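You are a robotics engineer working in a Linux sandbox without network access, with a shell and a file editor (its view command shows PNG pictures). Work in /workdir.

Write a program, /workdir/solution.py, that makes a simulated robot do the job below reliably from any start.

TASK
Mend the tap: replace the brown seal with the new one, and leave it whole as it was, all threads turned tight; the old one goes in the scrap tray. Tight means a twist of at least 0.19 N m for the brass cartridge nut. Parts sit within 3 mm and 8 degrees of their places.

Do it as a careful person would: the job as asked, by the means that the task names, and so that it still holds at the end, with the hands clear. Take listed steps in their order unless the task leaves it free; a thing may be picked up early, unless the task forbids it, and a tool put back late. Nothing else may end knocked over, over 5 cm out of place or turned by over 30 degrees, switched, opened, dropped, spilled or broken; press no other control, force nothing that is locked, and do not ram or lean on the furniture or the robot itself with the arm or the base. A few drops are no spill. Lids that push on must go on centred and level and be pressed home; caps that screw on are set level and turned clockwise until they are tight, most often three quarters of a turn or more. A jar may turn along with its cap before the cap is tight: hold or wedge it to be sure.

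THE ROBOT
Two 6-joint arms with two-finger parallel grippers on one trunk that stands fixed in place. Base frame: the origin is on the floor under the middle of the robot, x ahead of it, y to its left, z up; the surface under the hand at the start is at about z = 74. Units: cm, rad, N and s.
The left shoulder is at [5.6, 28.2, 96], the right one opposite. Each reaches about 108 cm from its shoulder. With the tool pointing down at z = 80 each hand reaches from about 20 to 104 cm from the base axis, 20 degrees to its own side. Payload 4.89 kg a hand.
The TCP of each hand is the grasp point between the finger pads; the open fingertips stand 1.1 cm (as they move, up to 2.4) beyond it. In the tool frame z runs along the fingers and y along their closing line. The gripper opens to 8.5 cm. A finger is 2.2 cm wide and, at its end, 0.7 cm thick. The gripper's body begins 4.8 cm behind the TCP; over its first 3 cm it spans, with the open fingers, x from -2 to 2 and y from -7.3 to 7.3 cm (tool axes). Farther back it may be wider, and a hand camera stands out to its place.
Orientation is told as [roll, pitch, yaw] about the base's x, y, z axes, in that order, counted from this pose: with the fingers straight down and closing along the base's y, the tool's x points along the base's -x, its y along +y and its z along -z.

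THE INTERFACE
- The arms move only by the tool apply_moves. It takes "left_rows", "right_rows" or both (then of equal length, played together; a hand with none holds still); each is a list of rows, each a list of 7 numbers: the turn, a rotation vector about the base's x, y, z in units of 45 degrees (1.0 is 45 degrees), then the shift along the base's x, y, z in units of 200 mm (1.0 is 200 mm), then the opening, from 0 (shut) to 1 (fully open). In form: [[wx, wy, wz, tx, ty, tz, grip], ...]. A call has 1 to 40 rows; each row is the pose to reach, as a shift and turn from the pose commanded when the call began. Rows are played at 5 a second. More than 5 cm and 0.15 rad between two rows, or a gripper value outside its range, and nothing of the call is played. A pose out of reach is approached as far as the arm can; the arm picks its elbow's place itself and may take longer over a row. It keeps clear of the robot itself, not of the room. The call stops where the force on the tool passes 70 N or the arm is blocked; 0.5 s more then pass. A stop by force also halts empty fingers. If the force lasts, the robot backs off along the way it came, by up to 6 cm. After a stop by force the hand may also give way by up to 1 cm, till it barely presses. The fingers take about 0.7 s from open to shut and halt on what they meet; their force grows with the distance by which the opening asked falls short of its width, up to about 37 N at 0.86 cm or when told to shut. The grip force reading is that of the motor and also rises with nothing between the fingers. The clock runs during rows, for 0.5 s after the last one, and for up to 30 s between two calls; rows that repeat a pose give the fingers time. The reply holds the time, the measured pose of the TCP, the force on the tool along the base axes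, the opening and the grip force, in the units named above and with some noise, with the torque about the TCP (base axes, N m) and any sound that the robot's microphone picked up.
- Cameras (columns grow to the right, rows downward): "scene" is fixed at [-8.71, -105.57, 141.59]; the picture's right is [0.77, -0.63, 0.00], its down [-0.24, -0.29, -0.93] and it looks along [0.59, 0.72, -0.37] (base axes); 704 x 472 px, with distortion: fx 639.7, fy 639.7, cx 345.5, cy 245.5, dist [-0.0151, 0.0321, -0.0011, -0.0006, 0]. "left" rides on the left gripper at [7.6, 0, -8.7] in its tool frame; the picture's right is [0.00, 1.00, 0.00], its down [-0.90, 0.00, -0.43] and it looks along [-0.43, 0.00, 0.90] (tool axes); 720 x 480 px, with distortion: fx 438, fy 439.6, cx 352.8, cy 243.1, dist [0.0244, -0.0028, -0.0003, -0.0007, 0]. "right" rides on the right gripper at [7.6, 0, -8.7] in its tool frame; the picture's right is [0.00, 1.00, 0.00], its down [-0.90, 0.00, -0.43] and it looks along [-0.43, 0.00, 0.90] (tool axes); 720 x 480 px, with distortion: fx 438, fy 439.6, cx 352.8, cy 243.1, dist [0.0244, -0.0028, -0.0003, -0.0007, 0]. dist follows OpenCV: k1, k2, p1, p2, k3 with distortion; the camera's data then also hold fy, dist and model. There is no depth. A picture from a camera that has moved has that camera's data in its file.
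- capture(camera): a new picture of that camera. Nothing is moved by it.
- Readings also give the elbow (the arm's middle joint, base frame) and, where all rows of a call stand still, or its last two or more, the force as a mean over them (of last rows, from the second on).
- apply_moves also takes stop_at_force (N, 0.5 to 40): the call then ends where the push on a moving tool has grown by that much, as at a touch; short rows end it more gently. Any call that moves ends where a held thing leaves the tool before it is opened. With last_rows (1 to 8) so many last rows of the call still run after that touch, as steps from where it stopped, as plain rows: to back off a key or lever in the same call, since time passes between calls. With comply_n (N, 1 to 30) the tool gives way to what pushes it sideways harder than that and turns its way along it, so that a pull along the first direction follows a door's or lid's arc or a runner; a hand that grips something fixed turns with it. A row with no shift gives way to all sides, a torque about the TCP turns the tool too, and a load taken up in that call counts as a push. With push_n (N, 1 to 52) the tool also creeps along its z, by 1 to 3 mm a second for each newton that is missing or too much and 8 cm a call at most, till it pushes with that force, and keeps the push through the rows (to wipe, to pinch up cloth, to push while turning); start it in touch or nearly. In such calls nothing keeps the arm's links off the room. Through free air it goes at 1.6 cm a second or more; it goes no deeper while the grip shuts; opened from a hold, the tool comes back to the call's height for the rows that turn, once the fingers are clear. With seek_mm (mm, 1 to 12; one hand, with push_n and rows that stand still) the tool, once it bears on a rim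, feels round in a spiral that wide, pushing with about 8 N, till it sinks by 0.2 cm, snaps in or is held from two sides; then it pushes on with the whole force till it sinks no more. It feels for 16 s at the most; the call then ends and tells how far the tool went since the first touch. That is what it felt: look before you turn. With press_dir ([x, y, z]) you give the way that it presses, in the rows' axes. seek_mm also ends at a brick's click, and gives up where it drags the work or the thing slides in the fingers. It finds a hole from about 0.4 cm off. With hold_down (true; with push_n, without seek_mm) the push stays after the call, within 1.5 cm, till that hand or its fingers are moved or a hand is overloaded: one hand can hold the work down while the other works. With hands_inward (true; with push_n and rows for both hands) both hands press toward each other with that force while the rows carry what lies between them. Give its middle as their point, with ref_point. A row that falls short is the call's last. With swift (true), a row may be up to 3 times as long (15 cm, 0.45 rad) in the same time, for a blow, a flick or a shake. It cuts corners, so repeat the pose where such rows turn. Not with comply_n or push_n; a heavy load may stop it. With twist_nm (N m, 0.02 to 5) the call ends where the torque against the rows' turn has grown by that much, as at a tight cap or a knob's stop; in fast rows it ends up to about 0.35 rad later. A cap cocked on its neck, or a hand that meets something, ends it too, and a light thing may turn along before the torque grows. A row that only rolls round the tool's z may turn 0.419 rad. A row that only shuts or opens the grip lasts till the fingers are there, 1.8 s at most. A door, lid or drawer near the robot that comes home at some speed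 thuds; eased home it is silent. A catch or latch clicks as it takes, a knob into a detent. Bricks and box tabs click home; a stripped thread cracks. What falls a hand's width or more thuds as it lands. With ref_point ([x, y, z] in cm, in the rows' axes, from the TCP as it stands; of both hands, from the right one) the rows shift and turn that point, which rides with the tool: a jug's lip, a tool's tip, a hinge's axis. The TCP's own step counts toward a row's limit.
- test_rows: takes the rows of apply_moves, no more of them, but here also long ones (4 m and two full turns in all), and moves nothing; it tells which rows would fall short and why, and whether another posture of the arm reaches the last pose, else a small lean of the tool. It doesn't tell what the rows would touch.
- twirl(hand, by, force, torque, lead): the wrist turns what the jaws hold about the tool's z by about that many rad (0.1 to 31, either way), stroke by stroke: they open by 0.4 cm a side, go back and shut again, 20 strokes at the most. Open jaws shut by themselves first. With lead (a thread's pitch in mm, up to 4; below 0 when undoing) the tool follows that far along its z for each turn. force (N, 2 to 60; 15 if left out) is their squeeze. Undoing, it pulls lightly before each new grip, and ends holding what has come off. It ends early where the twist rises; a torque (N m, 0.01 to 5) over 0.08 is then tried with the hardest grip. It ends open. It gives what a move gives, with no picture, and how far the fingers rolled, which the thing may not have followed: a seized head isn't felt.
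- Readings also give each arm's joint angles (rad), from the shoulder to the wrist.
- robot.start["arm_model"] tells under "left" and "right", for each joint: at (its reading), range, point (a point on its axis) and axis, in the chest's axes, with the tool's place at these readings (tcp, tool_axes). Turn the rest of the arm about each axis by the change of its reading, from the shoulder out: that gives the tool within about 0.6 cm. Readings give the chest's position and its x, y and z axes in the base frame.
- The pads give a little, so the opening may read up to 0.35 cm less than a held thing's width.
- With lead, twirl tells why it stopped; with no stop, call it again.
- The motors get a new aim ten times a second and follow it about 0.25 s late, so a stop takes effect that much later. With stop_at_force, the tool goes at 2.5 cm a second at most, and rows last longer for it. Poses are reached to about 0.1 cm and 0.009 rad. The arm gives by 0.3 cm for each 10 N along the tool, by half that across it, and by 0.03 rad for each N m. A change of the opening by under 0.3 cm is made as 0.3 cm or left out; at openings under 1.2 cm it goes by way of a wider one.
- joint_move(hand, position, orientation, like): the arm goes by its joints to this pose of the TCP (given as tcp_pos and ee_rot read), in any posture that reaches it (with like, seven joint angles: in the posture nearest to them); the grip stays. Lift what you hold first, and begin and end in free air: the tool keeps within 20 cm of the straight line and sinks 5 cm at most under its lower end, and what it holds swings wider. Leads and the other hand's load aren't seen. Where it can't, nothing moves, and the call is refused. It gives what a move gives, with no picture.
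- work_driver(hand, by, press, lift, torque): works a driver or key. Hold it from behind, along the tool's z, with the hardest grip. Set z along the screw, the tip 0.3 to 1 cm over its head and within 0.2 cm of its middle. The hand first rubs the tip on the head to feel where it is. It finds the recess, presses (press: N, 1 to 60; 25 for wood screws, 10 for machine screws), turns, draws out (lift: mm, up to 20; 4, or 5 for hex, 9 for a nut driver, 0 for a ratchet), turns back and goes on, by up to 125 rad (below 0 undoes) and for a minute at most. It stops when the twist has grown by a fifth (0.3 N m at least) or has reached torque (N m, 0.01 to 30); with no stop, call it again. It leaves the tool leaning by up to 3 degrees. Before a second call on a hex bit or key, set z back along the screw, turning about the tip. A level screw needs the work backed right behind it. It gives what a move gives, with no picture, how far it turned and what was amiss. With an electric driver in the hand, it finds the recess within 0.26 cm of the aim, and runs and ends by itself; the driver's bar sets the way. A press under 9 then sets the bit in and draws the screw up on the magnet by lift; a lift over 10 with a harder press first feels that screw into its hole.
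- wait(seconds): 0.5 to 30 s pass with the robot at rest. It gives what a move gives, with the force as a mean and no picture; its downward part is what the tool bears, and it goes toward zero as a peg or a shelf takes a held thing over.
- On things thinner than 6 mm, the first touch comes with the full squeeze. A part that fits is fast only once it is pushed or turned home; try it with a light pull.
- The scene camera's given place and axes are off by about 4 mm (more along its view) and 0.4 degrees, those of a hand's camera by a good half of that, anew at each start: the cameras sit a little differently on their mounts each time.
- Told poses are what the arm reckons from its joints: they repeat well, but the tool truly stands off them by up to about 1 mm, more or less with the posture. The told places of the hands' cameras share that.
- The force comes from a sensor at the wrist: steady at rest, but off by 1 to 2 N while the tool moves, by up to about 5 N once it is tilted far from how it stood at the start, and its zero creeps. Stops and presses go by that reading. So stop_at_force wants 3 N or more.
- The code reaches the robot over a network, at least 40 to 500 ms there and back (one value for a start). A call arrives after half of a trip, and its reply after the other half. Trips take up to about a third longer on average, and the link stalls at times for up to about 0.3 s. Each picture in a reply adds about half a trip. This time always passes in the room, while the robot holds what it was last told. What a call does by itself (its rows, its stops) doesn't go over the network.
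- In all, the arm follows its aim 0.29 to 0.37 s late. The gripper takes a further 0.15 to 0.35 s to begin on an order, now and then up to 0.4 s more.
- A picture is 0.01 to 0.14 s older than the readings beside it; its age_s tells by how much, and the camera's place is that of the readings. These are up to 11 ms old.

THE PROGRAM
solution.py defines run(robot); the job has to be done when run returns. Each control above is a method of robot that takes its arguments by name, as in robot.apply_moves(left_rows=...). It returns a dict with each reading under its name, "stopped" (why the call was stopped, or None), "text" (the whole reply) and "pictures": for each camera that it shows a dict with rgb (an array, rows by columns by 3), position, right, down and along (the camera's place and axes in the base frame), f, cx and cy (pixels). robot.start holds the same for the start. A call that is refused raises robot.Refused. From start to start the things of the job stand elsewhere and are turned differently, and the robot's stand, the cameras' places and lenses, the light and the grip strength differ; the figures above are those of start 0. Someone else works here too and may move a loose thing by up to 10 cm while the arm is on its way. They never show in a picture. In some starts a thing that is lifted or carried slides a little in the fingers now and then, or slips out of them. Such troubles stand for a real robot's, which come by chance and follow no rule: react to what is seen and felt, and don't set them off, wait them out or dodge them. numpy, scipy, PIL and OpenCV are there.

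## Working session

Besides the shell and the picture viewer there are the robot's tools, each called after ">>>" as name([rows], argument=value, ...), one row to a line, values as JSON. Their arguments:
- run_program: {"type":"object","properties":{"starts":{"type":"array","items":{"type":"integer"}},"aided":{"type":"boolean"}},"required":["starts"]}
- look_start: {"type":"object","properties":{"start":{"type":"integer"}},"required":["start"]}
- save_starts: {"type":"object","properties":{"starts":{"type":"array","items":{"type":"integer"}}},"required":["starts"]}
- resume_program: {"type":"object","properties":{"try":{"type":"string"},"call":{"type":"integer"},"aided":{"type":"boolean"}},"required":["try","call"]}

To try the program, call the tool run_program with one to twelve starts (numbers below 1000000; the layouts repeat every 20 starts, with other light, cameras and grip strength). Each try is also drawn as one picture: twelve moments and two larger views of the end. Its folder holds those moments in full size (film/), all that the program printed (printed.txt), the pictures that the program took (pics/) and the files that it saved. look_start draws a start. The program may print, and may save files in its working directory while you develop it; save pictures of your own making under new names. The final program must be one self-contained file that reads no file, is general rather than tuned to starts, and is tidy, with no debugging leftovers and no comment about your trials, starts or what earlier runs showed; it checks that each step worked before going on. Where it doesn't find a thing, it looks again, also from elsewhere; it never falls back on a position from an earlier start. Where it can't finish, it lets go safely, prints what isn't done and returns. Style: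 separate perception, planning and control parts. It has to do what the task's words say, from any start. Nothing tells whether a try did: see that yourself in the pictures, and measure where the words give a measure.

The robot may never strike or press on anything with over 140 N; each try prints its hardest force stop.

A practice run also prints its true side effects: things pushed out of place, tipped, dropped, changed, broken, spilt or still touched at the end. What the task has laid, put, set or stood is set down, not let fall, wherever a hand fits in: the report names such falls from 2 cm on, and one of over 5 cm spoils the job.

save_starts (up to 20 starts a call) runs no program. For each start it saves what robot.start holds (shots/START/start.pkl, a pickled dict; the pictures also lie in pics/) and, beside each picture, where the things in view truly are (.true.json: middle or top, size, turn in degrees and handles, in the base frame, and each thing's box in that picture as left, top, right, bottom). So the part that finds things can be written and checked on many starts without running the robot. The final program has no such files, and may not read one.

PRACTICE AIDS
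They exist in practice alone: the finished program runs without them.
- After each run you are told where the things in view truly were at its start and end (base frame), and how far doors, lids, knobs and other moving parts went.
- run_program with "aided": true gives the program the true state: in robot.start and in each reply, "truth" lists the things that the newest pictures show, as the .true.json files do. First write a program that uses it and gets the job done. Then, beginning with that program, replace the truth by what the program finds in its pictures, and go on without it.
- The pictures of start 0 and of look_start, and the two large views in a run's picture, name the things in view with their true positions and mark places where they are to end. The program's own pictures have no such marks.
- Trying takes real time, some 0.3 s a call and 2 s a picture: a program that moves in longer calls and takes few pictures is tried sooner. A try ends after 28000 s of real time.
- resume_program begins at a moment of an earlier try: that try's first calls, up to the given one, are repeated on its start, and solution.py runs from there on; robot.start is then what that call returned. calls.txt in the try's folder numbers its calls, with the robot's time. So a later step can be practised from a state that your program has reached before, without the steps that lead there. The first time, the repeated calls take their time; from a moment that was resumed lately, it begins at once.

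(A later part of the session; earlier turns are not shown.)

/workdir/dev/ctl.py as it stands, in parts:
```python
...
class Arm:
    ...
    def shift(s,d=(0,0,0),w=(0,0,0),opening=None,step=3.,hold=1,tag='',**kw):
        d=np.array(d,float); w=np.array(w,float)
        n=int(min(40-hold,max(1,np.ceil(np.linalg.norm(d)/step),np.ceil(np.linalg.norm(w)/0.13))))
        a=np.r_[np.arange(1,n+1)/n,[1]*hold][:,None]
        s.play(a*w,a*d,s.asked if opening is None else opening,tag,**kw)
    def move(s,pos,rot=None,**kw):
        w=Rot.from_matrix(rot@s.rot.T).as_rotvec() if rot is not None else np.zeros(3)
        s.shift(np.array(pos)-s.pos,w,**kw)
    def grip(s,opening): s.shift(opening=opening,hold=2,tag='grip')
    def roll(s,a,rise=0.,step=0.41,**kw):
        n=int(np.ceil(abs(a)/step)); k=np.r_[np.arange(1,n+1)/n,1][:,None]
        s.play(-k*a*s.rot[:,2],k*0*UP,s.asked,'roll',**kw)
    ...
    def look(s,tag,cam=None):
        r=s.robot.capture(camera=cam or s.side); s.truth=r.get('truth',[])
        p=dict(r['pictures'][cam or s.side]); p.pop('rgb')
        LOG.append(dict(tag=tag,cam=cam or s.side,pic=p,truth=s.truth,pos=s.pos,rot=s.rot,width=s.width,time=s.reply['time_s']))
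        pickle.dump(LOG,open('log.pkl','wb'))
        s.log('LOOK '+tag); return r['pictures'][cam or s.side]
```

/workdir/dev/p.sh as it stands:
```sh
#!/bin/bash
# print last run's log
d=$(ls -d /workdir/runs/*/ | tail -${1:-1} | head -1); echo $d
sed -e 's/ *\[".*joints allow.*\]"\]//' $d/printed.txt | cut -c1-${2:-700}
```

```bash
cd /workdir; dev/p.sh 1 220 | head -60; python3 dev/m.py 024 4 0.55 .
```

```text
/workdir/runs/024_start3/
roll   250.5 p[63.01, -0.87, 100.0] e[-0.01, 0.0, -1.57] f[-0.2, -0.5, -0.1] tz-0.03 a7.0 w7.04 g0.0 [63.0, -1.0, 78.9] T0 Y-90 in[-0.13, 0.24, 21.1]  
       253.2 p[62.96, -1.79, 94.89] e[0.0, 1.0, -1.57] f[-1.4, 0.8, 2.5] tz-0.22 a7.5 w7.55 g0.0 [63.0, -1.0, 78.9] T0 Y-90 in[-13.05, -0.0, 9.28]  
time_s: 253.2
left_tcp_pos: [38.0, 58.0, 115.0]
left_ee_rot: [0.0, 0.0, 0.0]
left_force: [0.7, -0.3, -0.7]
left_torque: [0.06, 0.1, 0.02]
left_grip_width: 8.51
left_grip_force: 0.2
left_joint angles: [-0.848, -0.382, 0.0, 1.857, 1.475, 1.571, -0.846]
left_elbow: [-4.0, 29.6, 135.39]
right_tcp_pos: [62.96, -1.79, 94.89]
right_ee_rot: [0.005, 1.002, -1.566]
right_force: [-1.4, 0.8, 2.5]
right_torque: [-0.45, -0.19, -0.22]
right_grip_width: 7.55
right_grip_force: 0.0
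right_joint angles: [0.112, 0.504, 0.0, 1.827, 2.508, 0.579, 1.775]
right_elbow: [26.3, -39.02, 133.22]
right joints allow a turn about the tool's z of: [1.222, -4.712]
chest position: [-0.0, 0.0, 96.0]
chest axes: [[1.0, 0.0, 0.0], [0.0, 1.0, 0.0], [0.0, 0.0, 1.0]]
LOOK above 253.2 p[62.96, -1.79, 94.89] e[0.0, 1.0, -1.57] f[-1.4, 0.8, 2.5] tz-0.22 a7.5 w7.55 g0.0 [63.0, -1.0, 78.9] T0 Y-90 in[-13.05, -0.0, 9.28]  
       255.1 p[62.97, -1.72, 89.72] e[0.0, 1.0, -1.57] f[-1.7, -0.1, 2.6] tz-0.26 a7.5 w7.55 g0.0 [63.0, -1.0, 78.9] T0 Y-90 in[-8.73, 0.0, 6.43]  
LOOK 90 255.1 p[62.97, -1.72, 89.72] e[0.0, 1.0, -1.57] f[-1.7, -0.1, 2.6] tz-0.26 a7.5 w7.55 g0.0 [63.0, -1.0, 78.9] T0 Y-90 in[-8.73, 0.0, 6.43]  
       261.3 p[63.0, -1.72, 78.79] e[0.0, 1.0, -1.57] f[-0.7, -0.2, 2.5] tz-0.14 a7.5 w7.55 g0.1 [63.0, -1.0, 78.9] T0 Y-90 in[0.48, 0.0, 0.55]  
LOOK 79 261.3 p[63.0, -1.72, 78.79] e[0.0, 1.0, -1.57] f[-0.7, -0.2, 2.5] tz-0.14 a7.5 w7.55 g0.1 [63.0, -1.0, 78.9] T0 Y-90 in[0.48, 0.0, 0.55]  
LOOK scene 261.3 p[63.0, -1.72, 78.79] e[0.0, 1.0, -1.57] f[-0.7, -0.2, 2.5] tz-0.14 a7.5 w7.55 g0.1 [63.0, -1.0, 78.9] T0 Y-90 in[0.48, 0.0, 0.55]  
grip   264.4 p[62.99, -1.73, 78.79] e[0.0, 1.0, -1.57] f[-1.1, 0.0, 2.4] tz-0.19 a3.2 w5.28 g36.8 [63.0, -1.0, 79.0] T1 Y-90 in[0.57, 0.01, 0.5]  
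LOOK gripped 264.4 p[62.99, -1.73, 78.79] e[0.0, 1.0, -1.57] f[-1.1, 0.0, 2.4] tz-0.19 a3.2 w5.28 g36.8 [63.0, -1.0, 79.0] T1 Y-90 in[0.57, 0.01, 0.5]  
       269.1 p[62.99, -1.73, 86.81] e[0.0, 1.0, -1.57] f[-1.2, 0.8, 2.5] tz-0.24 a3.2 w5.28 g36.6 [63.0, -1.0, 87.0] T1 Y-90 in[0.55, 0.01, 0.51]  
LOOK 87 269.1 p[62.99, -1.73, 86.81] e[0.0, 1.0, -1.57] f[-1.2, 0.8, 2.5] tz-0.24 a3.2 w5.28 g36.6 [63.0, -1.0, 87.0] T1 Y-90 in[0.55, 0.01, 0.51]  
       271.0 p[63.0, -1.75, 87.29] e[0.0, 1.0, -1.57] f[-1.3, 0.5, 1.0] tz-0.22 a3.2 w5.28 g36.6 [63.0, -1.0, 87.5] T1 Y-90 in[0.58, 0.0, 0.52]  
       272.5 p[63.0, -1.75, 87.77] e[0.0, 1.0, -1.57] f[-1.6, -0.2, 2.4] tz-0.26 a3.2 w5.28 g36.8 [63.0, -1.0, 88.0] T1 Y-90 in[0.6, 0.0, 0.51]  
       274.0 p[63.01, -1.77, 88.33] e[0.0, 1.0, -1.57] f[-1.7, 0.6, 2.1] tz-0.28 a3.2 w5.28 g37.1 [63.0, -1.0, 88.5] T1 Y-90 in[0.56, -0.01, 0.56]  
       275.5 p[62.99, -1.77, 88.8] e[0.0, 1.0, -1.57] f[-1.3, 0.0, 2.4] tz-0.23 a3.2 w5.28 g36.6 [63.0, -1.0, 89.0] T1 Y-90 in[0.58, 0.01, 0.54]  
       277.1 p[63.0, -1.76, 89.29] e[0.0, 1.0, -1.57] f[-1.0, 0.1, 1.4] tz-0.19 a3.2 w4.74 g38.1 [63.0, -1.0, 89.2] T1 Y-90 in[0.33, -0.0, 0.69]  
       279.2 p[63.0, -1.76, 89.82] e[-0.0, 1.0, -1.57] f[-1.3, 0.5, 2.0] tz-0.22 a3.2 w5.06 g37.4 [63.0, -1.3, 89.2] T1 Y-90 in[-0.27, 0.0, 0.72]  
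LOOK 90 279.2 p[63.0, -1.76, 89.82] e[-0.0, 1.0, -1.57] f[-1.3, 0.5, 2.0] tz-0.22 a3.2 w5.06 g37.4 [63.0, -1.3, 89.2] T1 Y-90 in[-0.27, 0.0, 0.72]  
       280.6 p[62.99, -1.77, 92.73] e[-0.0, 0.99, -1.57] f[-0.9, 0.2, 1.8] tz-0.18 a3.2 w3.33 g2.9 [63.0, -1.2, 91.5] T1 Y-90 in[-0.72, 0.01, 1.15] SR 2  held thing left the tool; the commanded pose 
LOOK 93 280.6 p[62.99, -1.77, 92.73] e[-0.0, 0.99, -1.57] f[-0.9, 0.2, 1.8] tz-0.18 a3.2 w3.33 g2.9 [63.0, -1.2, 91.6] T1 Y-90 in[-0.64, 0.01, 1.09] SR 2  held thing left the tool; the commanded pose 
       284.3 p[65.97, 28.26, 92.8] e[-0.01, 1.0, -1.58] f[-0.7, -0.4, 2.6] tz-0.17 a3.2 w3.33 g3.2 [66.0, 28.8, 91.6] T1 Y-90 in[-0.71, 0.03, 1.11]  
LOOK tray 284.3 p[65.97, 28.26, 92.8] e[-0.01, 1.0, -1.58] f[-0.7, -0.4, 2.6] tz-0.17 a3.2 w3.33 g3.2 [66.0, 28.8, 91.6] T1 Y-90 in[-0.71, 0.03, 1.11]  
       286.3 p[66.02, 28.29, 86.15] e[0.0, 1.01, -1.57] f[-2.4, -0.3, 2.1] tz-0.35 a3.2 w3.33 g3.0 [66.1, 28.9, 85.0] T0 Y-90 in[-0.65, 0.08, 1.13] SR 5  arm was blocked (forearm on something outsid 
LOOK tray low 286.3 p[66.02, 28.29, 86.15] e[0.0, 1.01, -1.57] f[-2.4, -0.3, 2.1] tz-0.35 a3.2 w3.33 g3.0 [66.1, 28.9, 85.0] T0 Y-90 in[-0.65, 0.08, 1.13] SR 5  arm was blocked (forearm on something outsid 
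       288.8 p[66.34, 28.47, 86.62] e[0.04, 1.02, -1.54] f[-0.9, -0.3, 1.5] tz-0.17 a3.2 w3.33 g3.0 [66.4, 29.0, 85.4] T1 Y-90 in[-0.76, 0.03, 1.09] SR 7  arm was blocked (forearm on something outsid 
LOOK tray down 288.8 p[66.34, 28.47, 86.62] e[0.04, 1.02, -1.54] f[-0.9, -0.3, 1.5] tz-0.17 a3.2 w3.33 g3.0 [66.4, 29.0, 85.4] T1 Y-90 in[-0.76, 0.03, 1.09] SR 7  arm was blocked (forearm on something outsid 
LOOK scene 288.8 p[66.34, 28.47, 86.62] e[0.04, 1.02, -1.54] f[-0.9, -0.3, 1.5] tz-0.17 a3.2 w3.33 g3.0 [66.4, 29.0, 85.4] T1 Y-90 in[-0.76, 0.03, 1.09] SR 7  arm was blocked (forearm on something outsid 
grip   291.4 p[66.37, 28.46, 86.5] e[0.03, 1.01, -1.55] f[-1.0, -0.3, 1.4] tz-0.19 a6.3 w6.34 g0.1 [66.4, 28.9, 74.7] T0 Y-90 in[-9.79, -0.16, 6.61]  
       293.1 p[66.38, 28.45, 94.31] e[0.03, 1.01, -1.55] f[-1.1, 0.6, 2.2] tz-0.21 a6.3 w6.34 g0.0 [66.4, 28.9, 74.7] T0 Y-90 in[-16.39, -0.27, 10.77]  
LOOK tray after 293.1 p[66.38, 28.45, 94.31] e[0.03, 1.01, -1.55] f[-1.1, 0.6, 2.2] tz-0.21 a6.3 w6.34 g0.0 [66.4, 28.9, 74.7] T0 Y-90 in[-16.39, -0.27, 10.77]  
13 (1584, 1056)
```

View /workdir/pics/a.png

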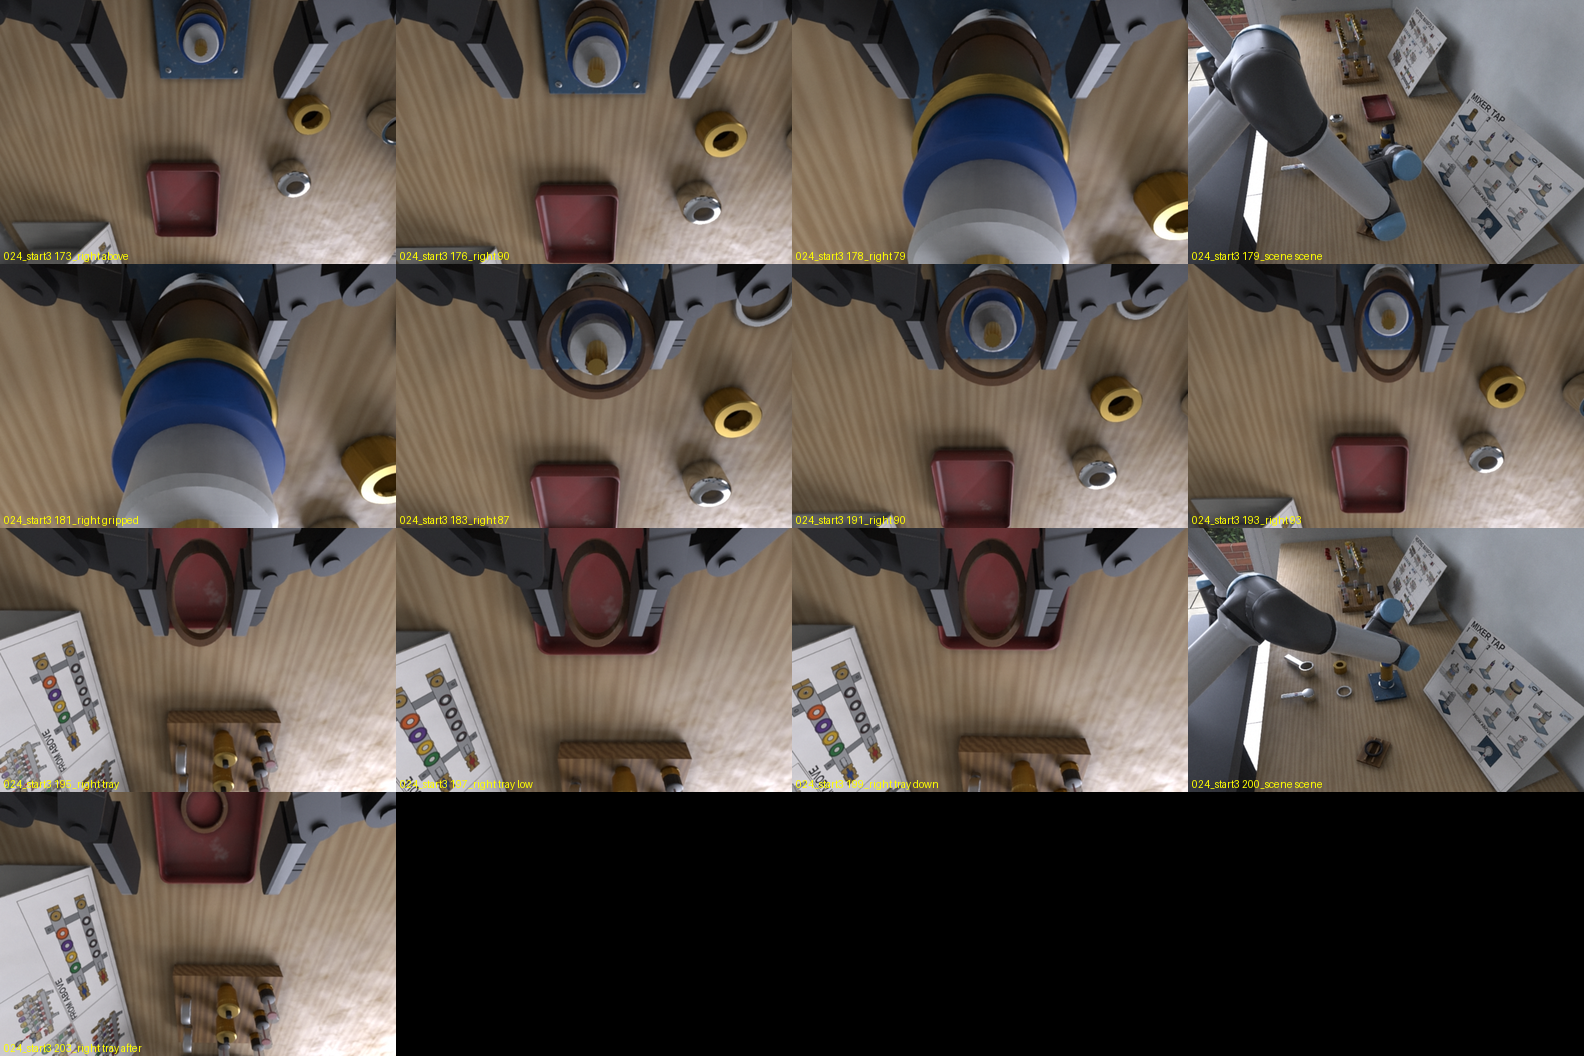

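```bash
cd /workdir; cat > dev/kin.py <<'EOF'
import pickle,numpy as np
from scipy.spatial.transform import Rotation as Rot
from scipy.optimize import least_squares
st=pickle.load(open('/workdir/shots/3/start.pkl','rb')); M=st['arm_model']['right']
DOWN=np.diag([-1.,1,-1])
def tool_rot(yaw=0.,pitch=0.,roll=0.): return Rot.from_euler('xyz',[roll,pitch,yaw]).as_matrix()@DOWN
if __name__=='__main__':
    import pprint; pprint.pprint(M,width=200); print(st['right_tcp_pos'],st['right_ee_rot'])
EOF
python3 dev/kin.py
```

```text
{'at': [0.19164, 0.02653, 0.0, 1.66051, 1.68738, 1.56783, 0.19234],
 'axis': [[0.0, 0.0, 1.0], [-0.1904, 0.9817, 0.0], [0.0, 0.0, 0.0], [-0.1904, 0.9817, 0.0], [0.1904, -0.9817, 0.0], [-0.9817, -0.1904, -0.0004], [-0.0002, 0.003, -1.0]],
 'point': [[6.0, -42.0, 0.0], [3.37, -28.45, 0.0], [3.37, -28.45, 0.0], [6.97, -41.1, 42.48], [45.2, -33.69, 37.94], [42.78, -21.22, 37.94], [52.59, -19.28, 27.94]],
 'range': [[-2.96706, 2.96706], [-1.65806, 1.95477], [0.0, 0.0], [0.03491, 2.86234], [-1.15192, 4.76475], [-2.96706, 2.96706], [-3.05433, 3.05433]],
 'slides': [False, False, False, False, False, False, False],
 'tcp': [52.59, -19.24, 13.74],
 'tool_axes': [[-1.0, 0.0008, 0.0002], [0.0008, 1.0, 0.003], [-0.0002, 0.003, -1.0]]}
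[52.61, -19.24, 109.74] [0.003, 0.0, 0.0]
```

```bash
cd /workdir; cat >> dev/kin.py <<'EOF'
P0=np.array(M['point'],float)+[0,0,96]; A0=np.array(M['axis'],float); Q0=np.array(M['at'])
T0=np.array(M['tcp'])+[0,0,96]; R0=np.array(M['tool_axes']).T
def fk(q):
    P=P0.copy();A=A0.copy();t=T0.copy();R=R0.copy()
    for i in range(7):
        if i==2: continue
        r=Rot.from_rotvec(A[i]/np.linalg.norm(A[i])*(q[i]-Q0[i])).as_matrix()
        P[i+1:]=(P[i+1:]-P[i])@r.T+P[i]; A[i+1:]=A[i+1:]@r.T; t=r@(t-P[i])+P[i]; R=r@R
    return P,A,t,R
def ik(p,R,q0):
    def f(x):
        _,_,t,r=fk(np.insert(x,2,0)); return np.r_[t-p,30*Rot.from_matrix(r@R.T).as_rotvec()]
    s=least_squares(f,np.delete(q0,2)); return np.insert(s.x,2,0),s.cost
def path(p,yaw,pitch):
    q=Q0
    for a in np.linspace(0,1,5): q,c=ik(T0+(np.array(p)-T0)*a,tool_rot(yaw*a,0),q)
    for a in np.linspace(0,1,5): q,c=ik(np.array(p),tool_rot(yaw,pitch*a),q)
    return q,c
def parts(q):
    P,A,t,R=fk(q); W=t-24.2*R[:,2]
    return dict(elbow=P[3],w1=P[4],w2=P[5],w2b=P[5]-5.5*A[5]*np.sign((W-P[5])@A[5]),w3=W,w3b=W-5.5*R[:,2])
EOF
python3 - <<'EOF'
import sys; sys.path.insert(0,'/workdir/dev')
from kin import *
np.set_printoptions(precision=1,suppress=True)
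def show(p,yaw,pitch):
    q,c=path(p,np.radians(yaw),pitch); print(p,yaw,pitch,'q',np.round(q,2).tolist(),round(c,3),' '.join(f'{k}{np.round(v-[p[0],p[1],0])}' for k,v in parts(q).items() if k in('w1','w2','w2b','w3')))
show([66,28.3,86.15],-90,1.0)
for pitch in(0.8,1.0):
  for p,yaw in (([63,-1.7,78.8],-90),([63,-1.7,78.8],-120),([73,9,78.8],-120),([53.5,-27,76],-123),([59,-25,76],-51),([73.6,-24,76],-114),([66,-29.7,76],-87),([61,-12,76],-58),([66,29,76],-135)):
    show(p,yaw,pitch)
EOF
```

```text
[66, 28.3, 86.15] -90 1.0 q [0.52, 1.07, 0.0, 1.13, 2.86, 0.75, 2.39] 0.0 w1[ -1. -35.  93.] w2[ -7. -24.  93.] w2b[-11. -26.  90.] w3[  0. -20.  99.]
[63, -1.7, 78.8] -90 0.8 q [0.16, 0.75, 0.0, 1.82, 2.74, 0.78, 1.8] 0.0 w1[ -8. -31.  94.] w2[-10. -19.  94.] w2b[-15. -20.  93.] w3[  0. -17.  96.]
[63, -1.7, 78.8] -120 0.8 q [0.23, 0.78, 0.0, 1.97, 3.37, 1.02, 2.51] 0.0 w1[-14. -29.  90.] w2[-17. -17.  90.] w2b[-21. -18.  87.] w3[ -9. -15.  96.]
[73, 9, 78.8] -120 0.8 q [0.36, 0.97, 0.0, 1.5, 3.14, 1.1, 2.62] 0.0 w1[-12. -30.  89.] w2[-16. -18.  89.] w2b[-20. -19.  86.] w3[ -9. -15.  96.]
[53.5, -27, 76] -123 0.8 q [-0.35, 0.65, 0.0, 2.49, 3.37, 0.8, 1.89] 0.0 w1[-23. -23.  91.] w2[-19. -11.  91.] w2b[-24.  -9.  89.] w3[ -9. -15.  93.]
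[59, -25, 76] -51 0.8 q [-0.16, 0.72, 0.0, 1.67, 1.75, 1.07, 0.56] 0.0 w1[  1. -25.  99.] w2[  3. -12.  99.] w2b[ -1. -12. 102.] w3[ 11. -13.  93.]
[73.6, -24, 76] -114 0.8 q [-0.19, 0.81, 0.0, 1.84, 2.88, 0.8, 1.9] 0.0 w1[-19. -27.  91.] w2[-17. -14.  91.] w2b[-22. -13.  89.] w3[ -7. -16.  93.]
[66, -29.7, 76] -87 0.8 q [-0.3, 0.71, 0.0, 1.82, 2.18, 0.83, 1.08] 0.0 w1[-12. -27.  96.] w2[ -8. -15.  96.] w2b[-13. -13.  98.] w3[  1. -17.  93.]
[61, -12, 76] -58 0.8 q [0.03, 0.77, 0.0, 1.64, 1.93, 0.9, 0.87] 0.0 w1[  1. -28.  97.] w2[  0. -15.  97.] w2b[ -5. -15. 100.] w3[  9. -15.  93.]
[66, 29, 76] -135 0.8 q [0.71, 2.28, 0.0, -1.16, 1.91, 1.52, 3.09] 0.0 w1[ -9. -26.  86.] w2[-18. -17.  86.] w2b[-20. -19.  82.] w3[-12. -12.  93.]
[63, -1.7, 78.8] -90 1.0 q [0.11, 0.82, 0.0, 1.85, 2.84, 0.58, 1.78] 0.0 w1[ -8. -34.  90.] w2[-10. -21.  90.] w2b[-15. -22.  89.] w3[  0. -20.  92.]
[63, -1.7, 78.8] -120 1.0 q [0.19, 0.89, 0.0, 1.99, 3.68, 0.88, 2.58] 0.0 w1[-15. -31.  85.] w2[-17. -19.  85.] w2b[-21. -20.  81.] w3[-10. -18.  92.]
[73, 9, 78.8] -120 1.0 q [0.33, 1.05, 0.0, 1.52, 3.43, 0.98, 2.7] 0.0 w1[-12. -32.  84.] w2[-16. -20.  84.] w2b[-20. -21.  80.] w3[-10. -18.  92.]
[53.5, -27, 76] -123 1.0 q [-0.43, 0.8, 0.0, 2.5, 3.52, 0.59, 1.83] 0.0 w1[-25. -25.  87.] w2[-20. -13.  87.] w2b[-25. -11.  86.] w3[-11. -17.  89.]
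[59, -25, 76] -51 1.0 q [-0.19, 0.82, 0.0, 1.56, 1.51, 1.0, 0.43] 0.0 w1[  4. -27.  97.] w2[  6. -15.  97.] w2b[  3. -14. 101.] w3[ 13. -16.  89.]
[73.6, -24, 76] -114 1.0 q [-0.24, 0.89, 0.0, 1.85, 3.02, 0.6, 1.9] 0.0 w1[-21. -29.  86.] w2[-18. -16.  86.] w2b[-23. -15.  85.] w3[ -8. -19.  89.]
[66, -29.7, 76] -87 1.0 q [-0.35, 0.77, 0.0, 1.78, 1.99, 0.69, 0.9] 0.0 w1[-11. -29.  94.] w2[ -7. -17.  94.] w2b[-11. -16.  97.] w3[  1. -20.  89.]
[61, -12, 76] -58 1.0 q [-0.01, 0.84, 0.0, 1.56, 1.7, 0.78, 0.7] 0.0 w1[  3. -30.  95.] w2[  3. -17.  95.] w2b[ -1. -17.  99.] w3[ 11. -17.  89.]
[66, 29, 76] -135 1.0 q [0.71, 2.36, 0.0, -1.19, 2.18, 1.5, 3.1] 0.0 w1[-10. -28.  81.] w2[-19. -18.  81.] w2b[-21. -20.  76.] w3[-14. -14.  89.]
```

```bash
cd /workdir; cat > dev/e.py <<'EOF'
def at(pt,rot,off): return np.array(pt)-rot@np.array(off)
def run(robot):
    R=Arm(robot,'right'); L=Arm(robot,'left')
    tap=np.array([62.98,-0.92])
    R.watch='brown'
    rot=tool_rot(-np.pi/2,0.9); off=[0.6,0,0.7]
    R.roll(-np.pi/2)
    R.move(at([*tap,92],rot,off),rot,opening=7.5); R.look('above')
    R.move(at([*tap,78.95],rot,off),rot,step=0.5,stop_at_force=5); R.look('79')
    R.grip(3.2)
    R.shift([0,0,7.5],step=0.5,stop_at_force=8); R.look('86')
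    R.shift([0,0,6],step=3); R.look('92')
    R.shift([0,0,1]); 
    rot2=tool_rot(-np.pi/2,0.55); off=[-0.3,0,1.5]
    R.move(at([tap[0]+3,tap[1]+15,93],rot,off),rot)
    R.move(at([tap[0]+3,tap[1]+30,88],rot2,off),rot2); R.look('tray')
    R.move(at([tap[0]+3,tap[1]+30,78],rot2,off),rot2); R.look('tray low')
    R.shift([0,0,-3],step=0.2,stop_at_force=3); R.look('tray down');  R.look('scene','scene')
    R.grip(6.3); R.shift([0,0,12]); R.look('tray after')
    R.move([tap[0]+3,tap[1]+20,100],tool_rot(-np.pi/2,0))
    R.watch='new seal'
    c=np.array([53.5,-27.1]); rot=tool_rot(np.radians(-123),0.9); off=[-0.33,0,1.53]
    R.move([*c,100],tool_rot(-np.pi/2,0))
    R.move(at([*c,86],rot,off),rot,opening=7.0); R.look('seal above')
    R.move(at([*c,79],rot,off),rot); R.look('seal near')
    R.move(at([*c,75.75],rot,off),rot,step=0.3,stop_at_force=4); R.look('seal at')
    R.grip(3.2); R.look('seal gripped')
    R.shift([0,0,1.5],step=0.3); R.look('seal lifted')
    R.shift([0,0,16])
    rot=tool_rot(-np.pi/2,0.9)
    R.move(at([*tap,93],rot,off),rot)
    R.move(at([*tap,90.5],rot,off),rot); R.look('over stem')
EOF
cat dev/ctl.py dev/e.py > solution.py
```

```text
(no output)
```

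>>> resume_program(try="023_start3", call=138, aided=true)

```text
start 3: the program ran to its end; ended at 316 s after 38 calls; force stops 0; side effects: tap seal is still touched; picture: runs/025_start3/film.png
truly, at the start (base frame, cm): new seal middle [53.5, -27.1, 75.7], turned -123.0 degrees; chrome spout middle [60.0, 2.6, 81.0], turned -140.0 degrees; white bearing ring middle [63.0, -1.0, 83.2], turned -90.0 degrees; chrome dome middle [63.0, -1.0, 85.4], turned -90.0 degrees; tap lever middle [59.7, -1.0, 88.7], turned -90.0 degrees; brown seal middle [63.0, -1.0, 79.0], turned -90.0 degrees; scrap tray top [66.0, 29.0, 74.4], turned -90.0 degrees; seal rest middle [53.5, -27.1, 74.7], turned -123.0 degrees; scrap tray middle [66.0, 29.0, 75.2], turned -90.0 degrees; tap leaflet middle [88.0, -25.1, 87.3], turned -80.0 degrees
truly, at the end (base frame, cm): new seal middle [63.0, -0.9, 90.5], turned -92.0 degrees; chrome spout middle [33.1, 15.6, 75.7], turned -140.0 degrees; white bearing ring middle [48.0, -0.9, 74.3], turned -90.0 degrees; chrome dome middle [48.1, 23.0, 75.8], turned -90.0 degrees; blue cartridge middle [63.0, -1.0, 86.0], turned -90.0 degrees; brass cartridge nut middle [48.0, 11.0, 75.5], turned -36.0 degrees; tap lever middle [32.7, -1.1, 75.3], turned -90.0 degrees; brown seal middle [66.3, 29.1, 74.7], turned -91.0 degrees; scrap tray top [66.0, 29.0, 74.4], turned -90.0 degrees; seal rest middle [53.4, -27.1, 74.7], turned -125.0 degrees; tap leaflet middle [88.0, -25.1, 87.3], turned -80.0 degrees; scrap tray middle [66.0, 29.0, 75.2], turned -90.0 degrees; flow meter middle [56.2, 55.9, 79.3], turned -90.0 degrees; flow meter middle [56.2, 62.5, 79.3], turned -90.0 degrees; flow meter middle [56.2, 69.1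, 79.3], turned -90.0 degrees; brass air vent middle [62.6, 55.9, 79.1], turned -90.0 degrees
.5] tz-0.03 a6.3 w6.34 g0.0 [66.3, 29.1, 74.7] T0 Y-91 in[10.03, 0.34, 25.35]  
       293.8 p[53.42, -27.09, 99.94] e[-0.0, 0.0, -1.57] f[-0.1, -0.1, -0.7] tz-0.01 a6.3 w6.34 g0.2 [53.5, -27.1, 75.7] T0 Y-123 in[-0.01, 0.13, 24.24]  
       296.7 p[52.96, -27.93, 87.25] e[0.01, 0.9, -2.14] f[-2.1, 0.9, 1.3] tz-0.31 a7.0 w7.04 g0.0 [53.5, -27.1, 75.7] T0 Y-123 in[-8.45, -0.08, 7.94]  
LOOK seal above 296.7 p[52.96, -27.93, 87.25] e[0.01, 0.9, -2.14] f[-2.1, 0.9, 1.3] tz-0.31 a7.0 w7.04 g0.0 [53.5, -27.1, 75.7] T0 Y-123 in[-8.45, -0.08, 7.94]  
       298.9 p[53.0, -27.95, 80.23] e[-0.0, 0.9, -2.14] f[-1.4, 0.8, 1.1] tz-0.25 a7.0 w7.04 g0.0 [53.5, -27.1, 75.7] T0 Y-123 in[-2.93, -0.03, 3.6]  
LOOK seal near 298.9 p[53.0, -27.95, 80.23] e[-0.0, 0.9, -2.14] f[-1.4, 0.8, 1.1] tz-0.25 a7.0 w7.04 g0.0 [53.5, -27.1, 75.7] T0 Y-123 in[-2.93, -0.03, 3.6]  
       302.6 p[53.02, -27.97, 76.94] e[-0.0, 0.9, -2.15] f[-1.6, 0.5, 1.6] tz-0.19 a7.0 w7.04 g0.0 [53.5, -27.1, 75.7] T0 Y-123 in[-0.35, -0.07, 1.55]  
LOOK seal at 302.6 p[53.02, -27.97, 76.94] e[-0.0, 0.9, -2.15] f[-1.6, 0.5, 1.6] tz-0.19 a7.0 w7.04 g0.0 [53.5, -27.1, 75.7] T0 Y-123 in[-0.35, -0.07, 1.55]  
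grip   305.4 p[52.92, -27.91, 76.91] e[0.01, 0.9, -2.14] f[-1.8, 0.4, 1.1] tz-0.25 a3.2 w4.19 g0.7 [53.5, -27.1, 75.7] T0 Y-125 in[-0.33, 0.04, 1.53] SR 3  held thing left the tool; the commanded pose 
LOOK seal gripped 305.4 p[52.92, -27.91, 76.91] e[0.01, 0.9, -2.14] f[-1.8, 0.4, 1.1] tz-0.25 a3.2 w4.19 g0.7 [53.5, -27.0, 75.7] T0 Y-125 in[-0.28, -0.02, 1.6] SR 3  held thing left the tool; the commanded pose 
       307.9 p[52.88, -27.91, 78.39] e[0.01, 0.9, -2.14] f[-1.8, 0.5, 0.1] tz-0.28 a3.2 w3.33 g3.2 [53.5, -27.0, 77.2] T0 Y-125 in[-0.25, 0.02, 1.6]  
LOOK seal lifted 307.9 p[52.88, -27.91, 78.39] e[0.01, 0.9, -2.14] f[-1.8, 0.5, 0.1] tz-0.28 a3.2 w3.33 g3.2 [53.5, -27.0, 77.2] T0 Y-125 in[-0.25, 0.02, 1.6]  
       310.6 p[52.9, -27.92, 94.41] e[0.01, 0.9, -2.14] f[-1.3, 0.6, 1.5] tz-0.24 a3.2 w3.33 g3.6 [53.5, -27.1, 93.2] T0 Y-125 in[-0.32, 0.05, 1.55]  
       313.8 p[62.96, -1.86, 94.23] e[0.0, 0.9, -1.57] f[-2.1, -0.5, 1.1] tz-0.3 a3.2 w3.33 g3.1 [63.0, -0.8, 93.0] T0 Y-92 in[-0.3, 0.04, 1.6]  
       315.1 p[62.98, -1.92, 91.67] e[0.0, 0.9, -1.57] f[-1.0, 0.5, 2.0] tz-0.16 a3.2 w3.33 g3.4 [63.0, -0.9, 90.5] T0 Y-92 in[-0.29, 0.02, 1.53]  
LOOK over stem 315.1 p[62.98, -1.92, 91.67] e[0.0, 0.9, -1.57] f[-1.0, 0.5, 2.0] tz-0.16 a3.2 w3.33 g3.4 [63.0, -0.9, 90.5] T0 Y-92 in[-0.29, 0.02, 1.53]
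```

```bash
cd /workdir; dev/p.sh 1 200 | grep -v ^LOOK; python3 dev/m.py 025 4 0.55 .; tail -1 runs/025_start3/calls.txt
```

```text
/workdir/runs/025_start3/
roll   250.5 p[62.99, -0.86, 100.0] e[-0.01, 0.0, -1.57] f[-0.2, -0.5, -0.1] tz-0.03 a7.0 w7.04 g0.1 [63.0, -1.0, 78.9] T0 Y-90 in[-0.14, 0.26, 21.1]  
       253.0 p[62.96, -1.87, 91.97] e[0.01, 0.9, -1.57] f[-0.9, 0.3, 2.2] tz-0.17 a7.5 w7.55 g0.0 [63.0, -1.0, 78.9] T0 Y-90 in[-9.73, -0.04, 8.77]  
       259.9 p[62.95, -1.86, 78.88] e[-0.01, 0.9, -1.57] f[-0.9, 0.2, 1.6] tz-0.14 a7.5 w7.55 g0.0 [63.0, -1.0, 78.9] T0 Y-90 in[0.55, 0.05, 0.66]  
grip   262.4 p[62.94, -1.86, 78.9] e[-0.0, 0.9, -1.57] f[-0.7, 0.1, 1.7] tz-0.11 a3.2 w5.28 g36.3 [63.0, -1.0, 79.1] T3 Y-90 in[0.69, 0.06, 0.55]  
       266.5 p[62.94, -1.86, 86.44] e[-0.01, 0.9, -1.57] f[-1.6, 0.3, 1.8] tz-0.25 a3.2 w5.28 g36.9 [63.0, -1.0, 86.6] T3 Y-90 in[0.66, 0.06, 0.57]  
       269.1 p[62.97, -1.86, 92.48] e[-0.0, 0.9, -1.57] f[-1.2, 0.0, 1.6] tz-0.21 a3.2 w3.2 g4.3 [63.0, -0.8, 91.6] T2 Y-90 in[-0.03, 0.03, 1.38]  
       270.8 p[62.94, -1.87, 93.42] e[-0.0, 0.9, -1.57] f[-0.6, 0.0, 1.2] tz-0.14 a3.2 w3.2 g4.1 [63.0, -0.8, 92.6] T2 Y-90 in[0.02, 0.06, 1.35]  
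       273.1 p[66.01, 13.16, 94.2] e[-0.0, 0.9, -1.57] f[-1.3, -0.3, 2.3] tz-0.2 a3.2 w3.2 g4.8 [66.1, 14.2, 93.4] T2 Y-90 in[0.02, 0.09, 1.31]  
       275.4 p[65.95, 28.49, 89.39] e[-0.0, 0.54, -1.57] f[-0.9, -0.3, 2.2] tz-0.12 a3.2 w3.2 g4.7 [66.0, 29.2, 88.2] T20 Y-90 in[-0.01, 0.05, 1.39]  
       277.7 p[66.0, 28.6, 79.49] e[0.0, 0.55, -1.57] f[-0.8, 0.3, 1.5] tz-0.08 a3.2 w3.2 g4.6 [66.1, 29.3, 78.3] T20 Y-90 in[-0.03, 0.1, 1.38]  
       282.2 p[66.18, 28.76, 77.5] e[0.01, 0.56, -1.56] f[-0.5, -0.6, 0.9] tz-0.09 a3.2 w3.2 g4.5 [66.3, 29.5, 76.3] T20 Y-90 in[-0.01, 0.11, 1.41]  
grip   285.1 p[66.18, 28.78, 77.51] e[0.01, 0.56, -1.56] f[-0.7, -0.5, 1.0] tz-0.1 a6.3 w6.34 g0.1 [66.3, 29.1, 74.7] T0 Y-91 in[-1.22, 0.09, 2.55]  
       287.0 p[66.06, 28.59, 88.46] e[0.0, 0.55, -1.57] f[-0.5, -0.2, 0.3] tz-0.1 a6.3 w6.34 g0.0 [66.3, 29.1, 74.7] T0 Y-91 in[-6.79, 0.22, 11.98]  
       289.5 p[65.98, 19.07, 100.05] e[-0.0, 0.0, -1.57] f[0.2, 0.3, -0.5] tz-0.03 a6.3 w6.34 g0.0 [66.3, 29.1, 74.7] T0 Y-91 in[10.03, 0.34, 25.35]  
       293.8 p[53.42, -27.09, 99.94] e[-0.0, 0.0, -1.57] f[-0.1, -0.1, -0.7] tz-0.01 a6.3 w6.34 g0.2 [53.5, -27.1, 75.7] T0 Y-123 in[-0.01, 0.13, 24.24]  
       296.7 p[52.96, -27.93, 87.25] e[0.01, 0.9, -2.14] f[-2.1, 0.9, 1.3] tz-0.31 a7.0 w7.04 g0.0 [53.5, -27.1, 75.7] T0 Y-123 in[-8.45, -0.08, 7.94]  
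       298.9 p[53.0, -27.95, 80.23] e[-0.0, 0.9, -2.14] f[-1.4, 0.8, 1.1] tz-0.25 a7.0 w7.04 g0.0 [53.5, -27.1, 75.7] T0 Y-123 in[-2.93, -0.03, 3.6]  
       302.6 p[53.02, -27.97, 76.94] e[-0.0, 0.9, -2.15] f[-1.6, 0.5, 1.6] tz-0.19 a7.0 w7.04 g0.0 [53.5, -27.1, 75.7] T0 Y-123 in[-0.35, -0.07, 1.55]  
grip   305.4 p[52.92, -27.91, 76.91] e[0.01, 0.9, -2.14] f[-1.8, 0.4, 1.1] tz-0.25 a3.2 w4.19 g0.7 [53.5, -27.1, 75.7] T0 Y-125 in[-0.33, 0.04, 1.53] SR 3  held thing left the tool; the commanded pose
       307.9 p[52.88, -27.91, 78.39] e[0.01, 0.9, -2.14] f[-1.8, 0.5, 0.1] tz-0.28 a3.2 w3.33 g3.2 [53.5, -27.0, 77.2] T0 Y-125 in[-0.25, 0.02, 1.6]  
       310.6 p[52.9, -27.92, 94.41] e[0.01, 0.9, -2.14] f[-1.3, 0.6, 1.5] tz-0.24 a3.2 w3.33 g3.6 [53.5, -27.1, 93.2] T0 Y-125 in[-0.32, 0.05, 1.55]  
       313.8 p[62.96, -1.86, 94.23] e[0.0, 0.9, -1.57] f[-2.1, -0.5, 1.1] tz-0.3 a3.2 w3.33 g3.1 [63.0, -0.8, 93.0] T0 Y-92 in[-0.3, 0.04, 1.6]  
       315.1 p[62.98, -1.92, 91.67] e[0.0, 0.9, -1.57] f[-1.0, 0.5, 2.0] tz-0.16 a3.2 w3.33 g3.4 [63.0, -0.9, 90.5] T0 Y-92 in[-0.29, 0.02, 1.53]  
15 (1584, 1056)
176 315.3 s capture
```

View /workdir/pics/a.png

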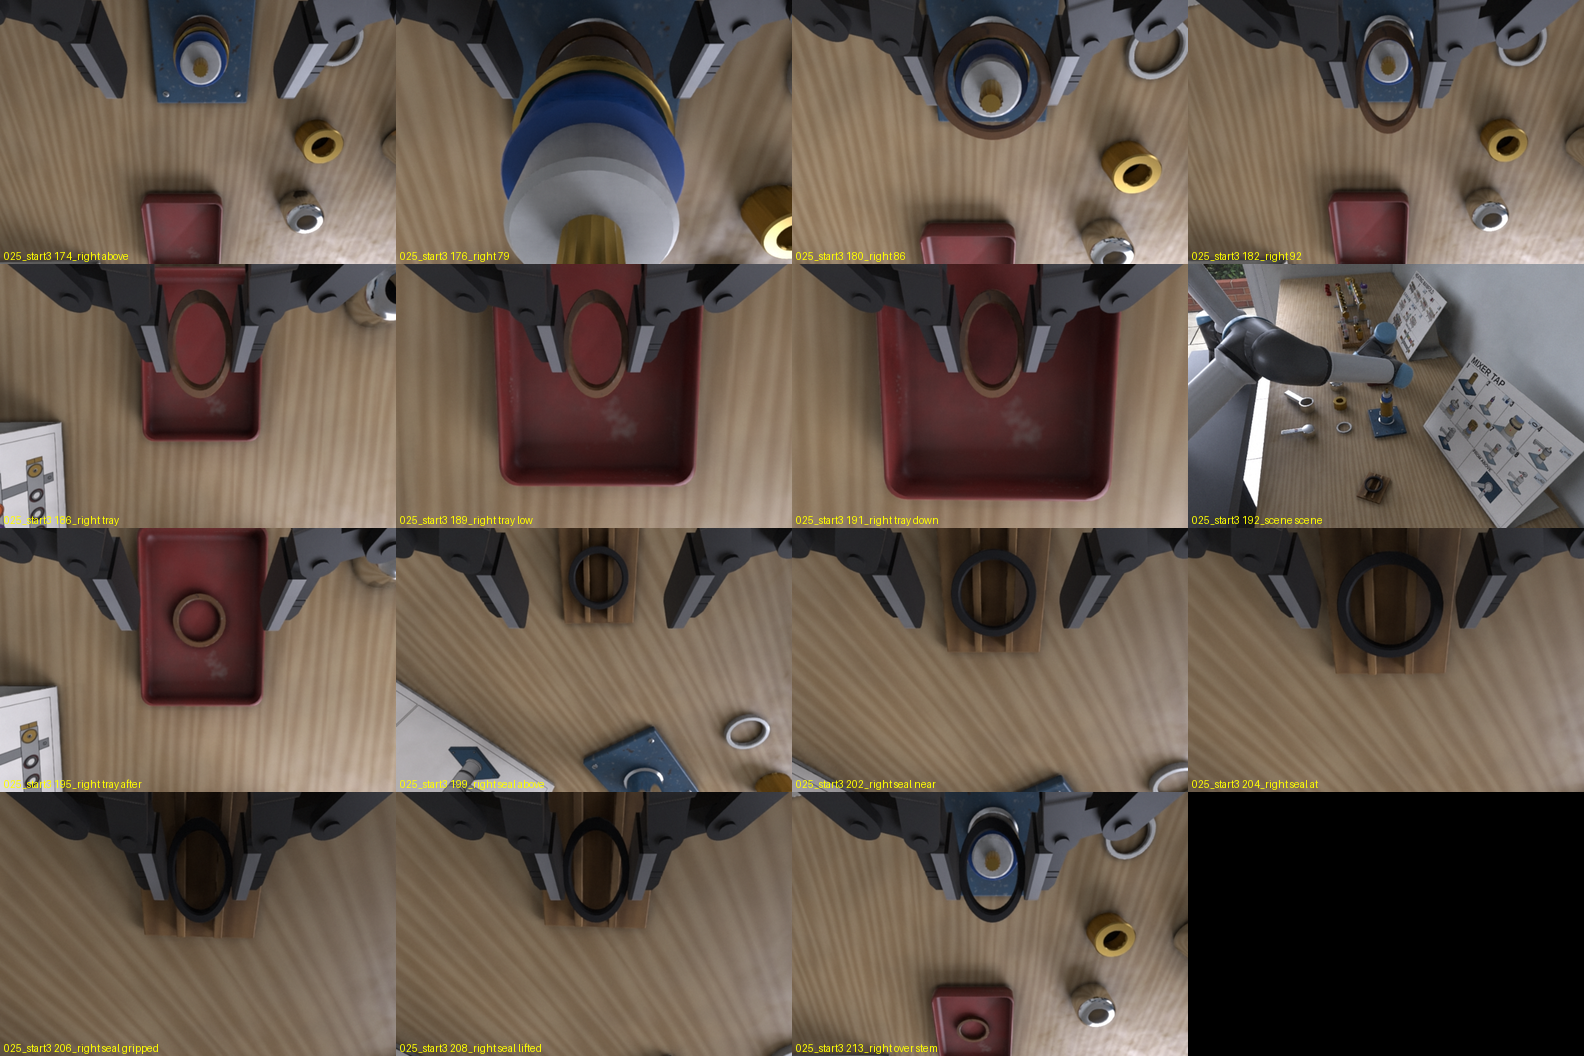

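```bash
cd /workdir; cat >> dev/kin.py <<'EOF'
def seg(p,a,b):
    t=np.clip((p-a)@(b-a)/((b-a)@(b-a)),0,1); return np.linalg.norm(p-a-t*(b-a))
def clearance(q,top):
    d=parts(q); ax=(d['w2']-d['w1'])/13
    return min(seg(top,d['elbow'],d['w1']),seg(top,d['w1']-5*ax,d['w2']),seg(top,d['w2b'],d['w3']))
EOF
python3 - <<'EOF'
import sys; sys.path.insert(0,'/workdir/dev')
from kin import *
np.set_printoptions(precision=1,suppress=True)
for p,pi in(([66,28.3,86.15],1.0),([66.18,28.76,77.5],.56)):
    q,c=path(p,-np.pi/2,pi); print('contact',clearance(q,np.array([63,-1,89.2])),np.round(q,2))
for yaw in(-90,-70,-55,-40,-20,0):
  for pitch in(0.4,0.55,0.7):
    out=[]
    for tap in([63,-6],[63,4],[73,-11],[73,4],[68,9]):
      for dy in (0,-8):
        q,c=path([tap[0]+3,tap[1]+29+dy,76.5],np.radians(yaw),pitch)
        out.append(f"{clearance(q,np.array([*tap,89.2])):.0f}/{q[3]:.1f}")
    print(yaw,pitch,out,np.round(parts(q)['w3']-[tap[0]+3,tap[1]+21,0]))
EOF
```

```text
contact 3.9874428818240752 [0.5 1.1 0.  1.1 2.9 0.8 2.4]
contact 6.134793106994298 [0.6 1.1 0.  0.9 2.4 1.1 2.3]
-90 0.4 ['8/1.0', '8/1.3', '8/0.6', '7/1.0', '8/0.8', '8/1.0', '6/0.0', '8/0.4', '6/0.0', '7/-0.5'] [ 0. -9. 99.]
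-90 0.55 ['5/1.1', '6/1.4', '4/-0.7', '5/1.1', '5/0.9', '7/1.1', '4/0.0', '6/-0.6', '4/0.0', '5/0.6'] [  0. -13.  97.]
-90 0.7 ['2/1.2', '5/1.4', '2/0.8', '4/1.1', '3/1.0', '6/1.2', '2/0.0', '5/-0.7', '2/0.0', '4/0.7'] [  0. -16.  95.]
-70 0.4 ['11/0.9', '9/1.2', '7/-0.3', '9/0.8', '10/0.6', '9/0.9', '7/0.0', '9/0.0', '7/0.0', '9/0.0'] [ 3. -9. 99.]
-70 0.55 ['8/1.0', '7/1.2', '8/0.5', '7/0.9', '8/0.6', '8/0.9', '6/0.0', '7/0.1', '5/0.0', '7/-0.3'] [  4. -12.  97.]
-70 0.7 ['6/1.0', '5/1.2', '6/0.6', '4/0.9', '6/0.7', '6/0.9', '3/0.0', '5/0.3', '3/0.0', '4/0.4'] [  5. -15.  95.]
-55 0.4 ['12/0.8', '11/1.0', '9/0.0', '11/0.7', '11/0.3', '11/0.7', '8/0.0', '9/0.0', '8/0.0', '9/0.0'] [  3. -10.  99.]
-55 0.55 ['11/0.8', '10/1.0', '8/0.0', '9/0.7', '10/0.3', '10/0.7', '7/0.0', '8/0.0', '6/0.0', '8/0.0'] [  5. -12.  97.]
-55 0.7 ['10/0.8', '9/1.0', '8/0.0', '7/0.7', '9/0.2', '9/0.6', '5/0.0', '7/0.0', '5/0.0', '6/0.0'] [  7. -14.  95.]
-40 0.4 ['13/0.6', '13/0.9', '10/0.0', '13/0.4', '11/0.0', '13/0.5', '9/0.0', '10/0.0', '8/0.0', '10/0.0'] [  3. -10.  99.]
-40 0.55 ['12/0.5', '13/0.9', '9/0.0', '12/0.3', '10/0.0', '13/0.3', '8/0.0', '9/0.0', '7/0.0', '9/0.0'] [  5. -12.  97.]
-40 0.7 ['11/0.4', '12/0.8', '9/0.0', '11/0.2', '9/0.0', '12/0.0', '6/0.0', '8/0.0', '6/0.0', '8/0.0'] [  7. -14.  95.]
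-20 0.4 ['11/0.0', '15/0.7', '10/0.0', '12/0.0', '12/0.0', '12/0.0', '10/0.0', '11/0.0', '9/0.0', '11/0.0'] [ 3. -9. 99.]
-20 0.55 ['10/0.0', '15/0.5', '10/0.0', '13/0.0', '11/0.0', '12/0.0', '9/0.0', '10/0.0', '9/0.0', '10/0.0'] [  5. -11.  98.]
-20 0.7 ['10/0.0', '13/0.2', '10/0.0', '13/0.0', '10/0.0', '12/0.0', '8/0.0', '10/0.0', '8/0.0', '9/0.0'] [  6. -13.  96.]
0 0.4 ['12/0.0', '15/0.4', '11/0.0', '12/0.0', '13/0.0', '12/0.0', '11/0.0', '12/0.0', '10/0.0', '12/0.0'] [ 2. -8. 99.]
0 0.55 ['11/0.0', '12/0.0', '11/0.0', '13/0.0', '12/0.0', '12/0.0', '10/0.0', '11/0.0', '10/0.0', '11/0.0'] [  3. -10.  98.]
0 0.7 ['11/0.0', '12/0.0', '11/0.0', '13/0.0', '11/0.0', '12/0.0', '10/0.0', '11/0.0', '10/0.0', '11/0.0'] [  4. -11.  97.]
```

```bash
cd /workdir; cat > dev/e.py <<'EOF'
def run(robot):
    R=Arm(robot,'right'); R.asked=3.2
    R.watch='new seal'; R.look('over')
    R.shift([0,0,-2.4],step=1.2); R.look('popped')
    R.shift([0,0,-1.],step=0.3,stop_at_force=4); R.look('87')
    R.shift([0,0,-10],step=0.3,stop_at_force=4); R.look('down')
    for k in range(3): R.shift([0,0,-0.15])
    R.grip(6.3); R.look('open')
    R.shift([0,0,14]); R.look('after')
EOF
cat dev/ctl.py dev/e.py > solution.py
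```

```text
(no output)
```

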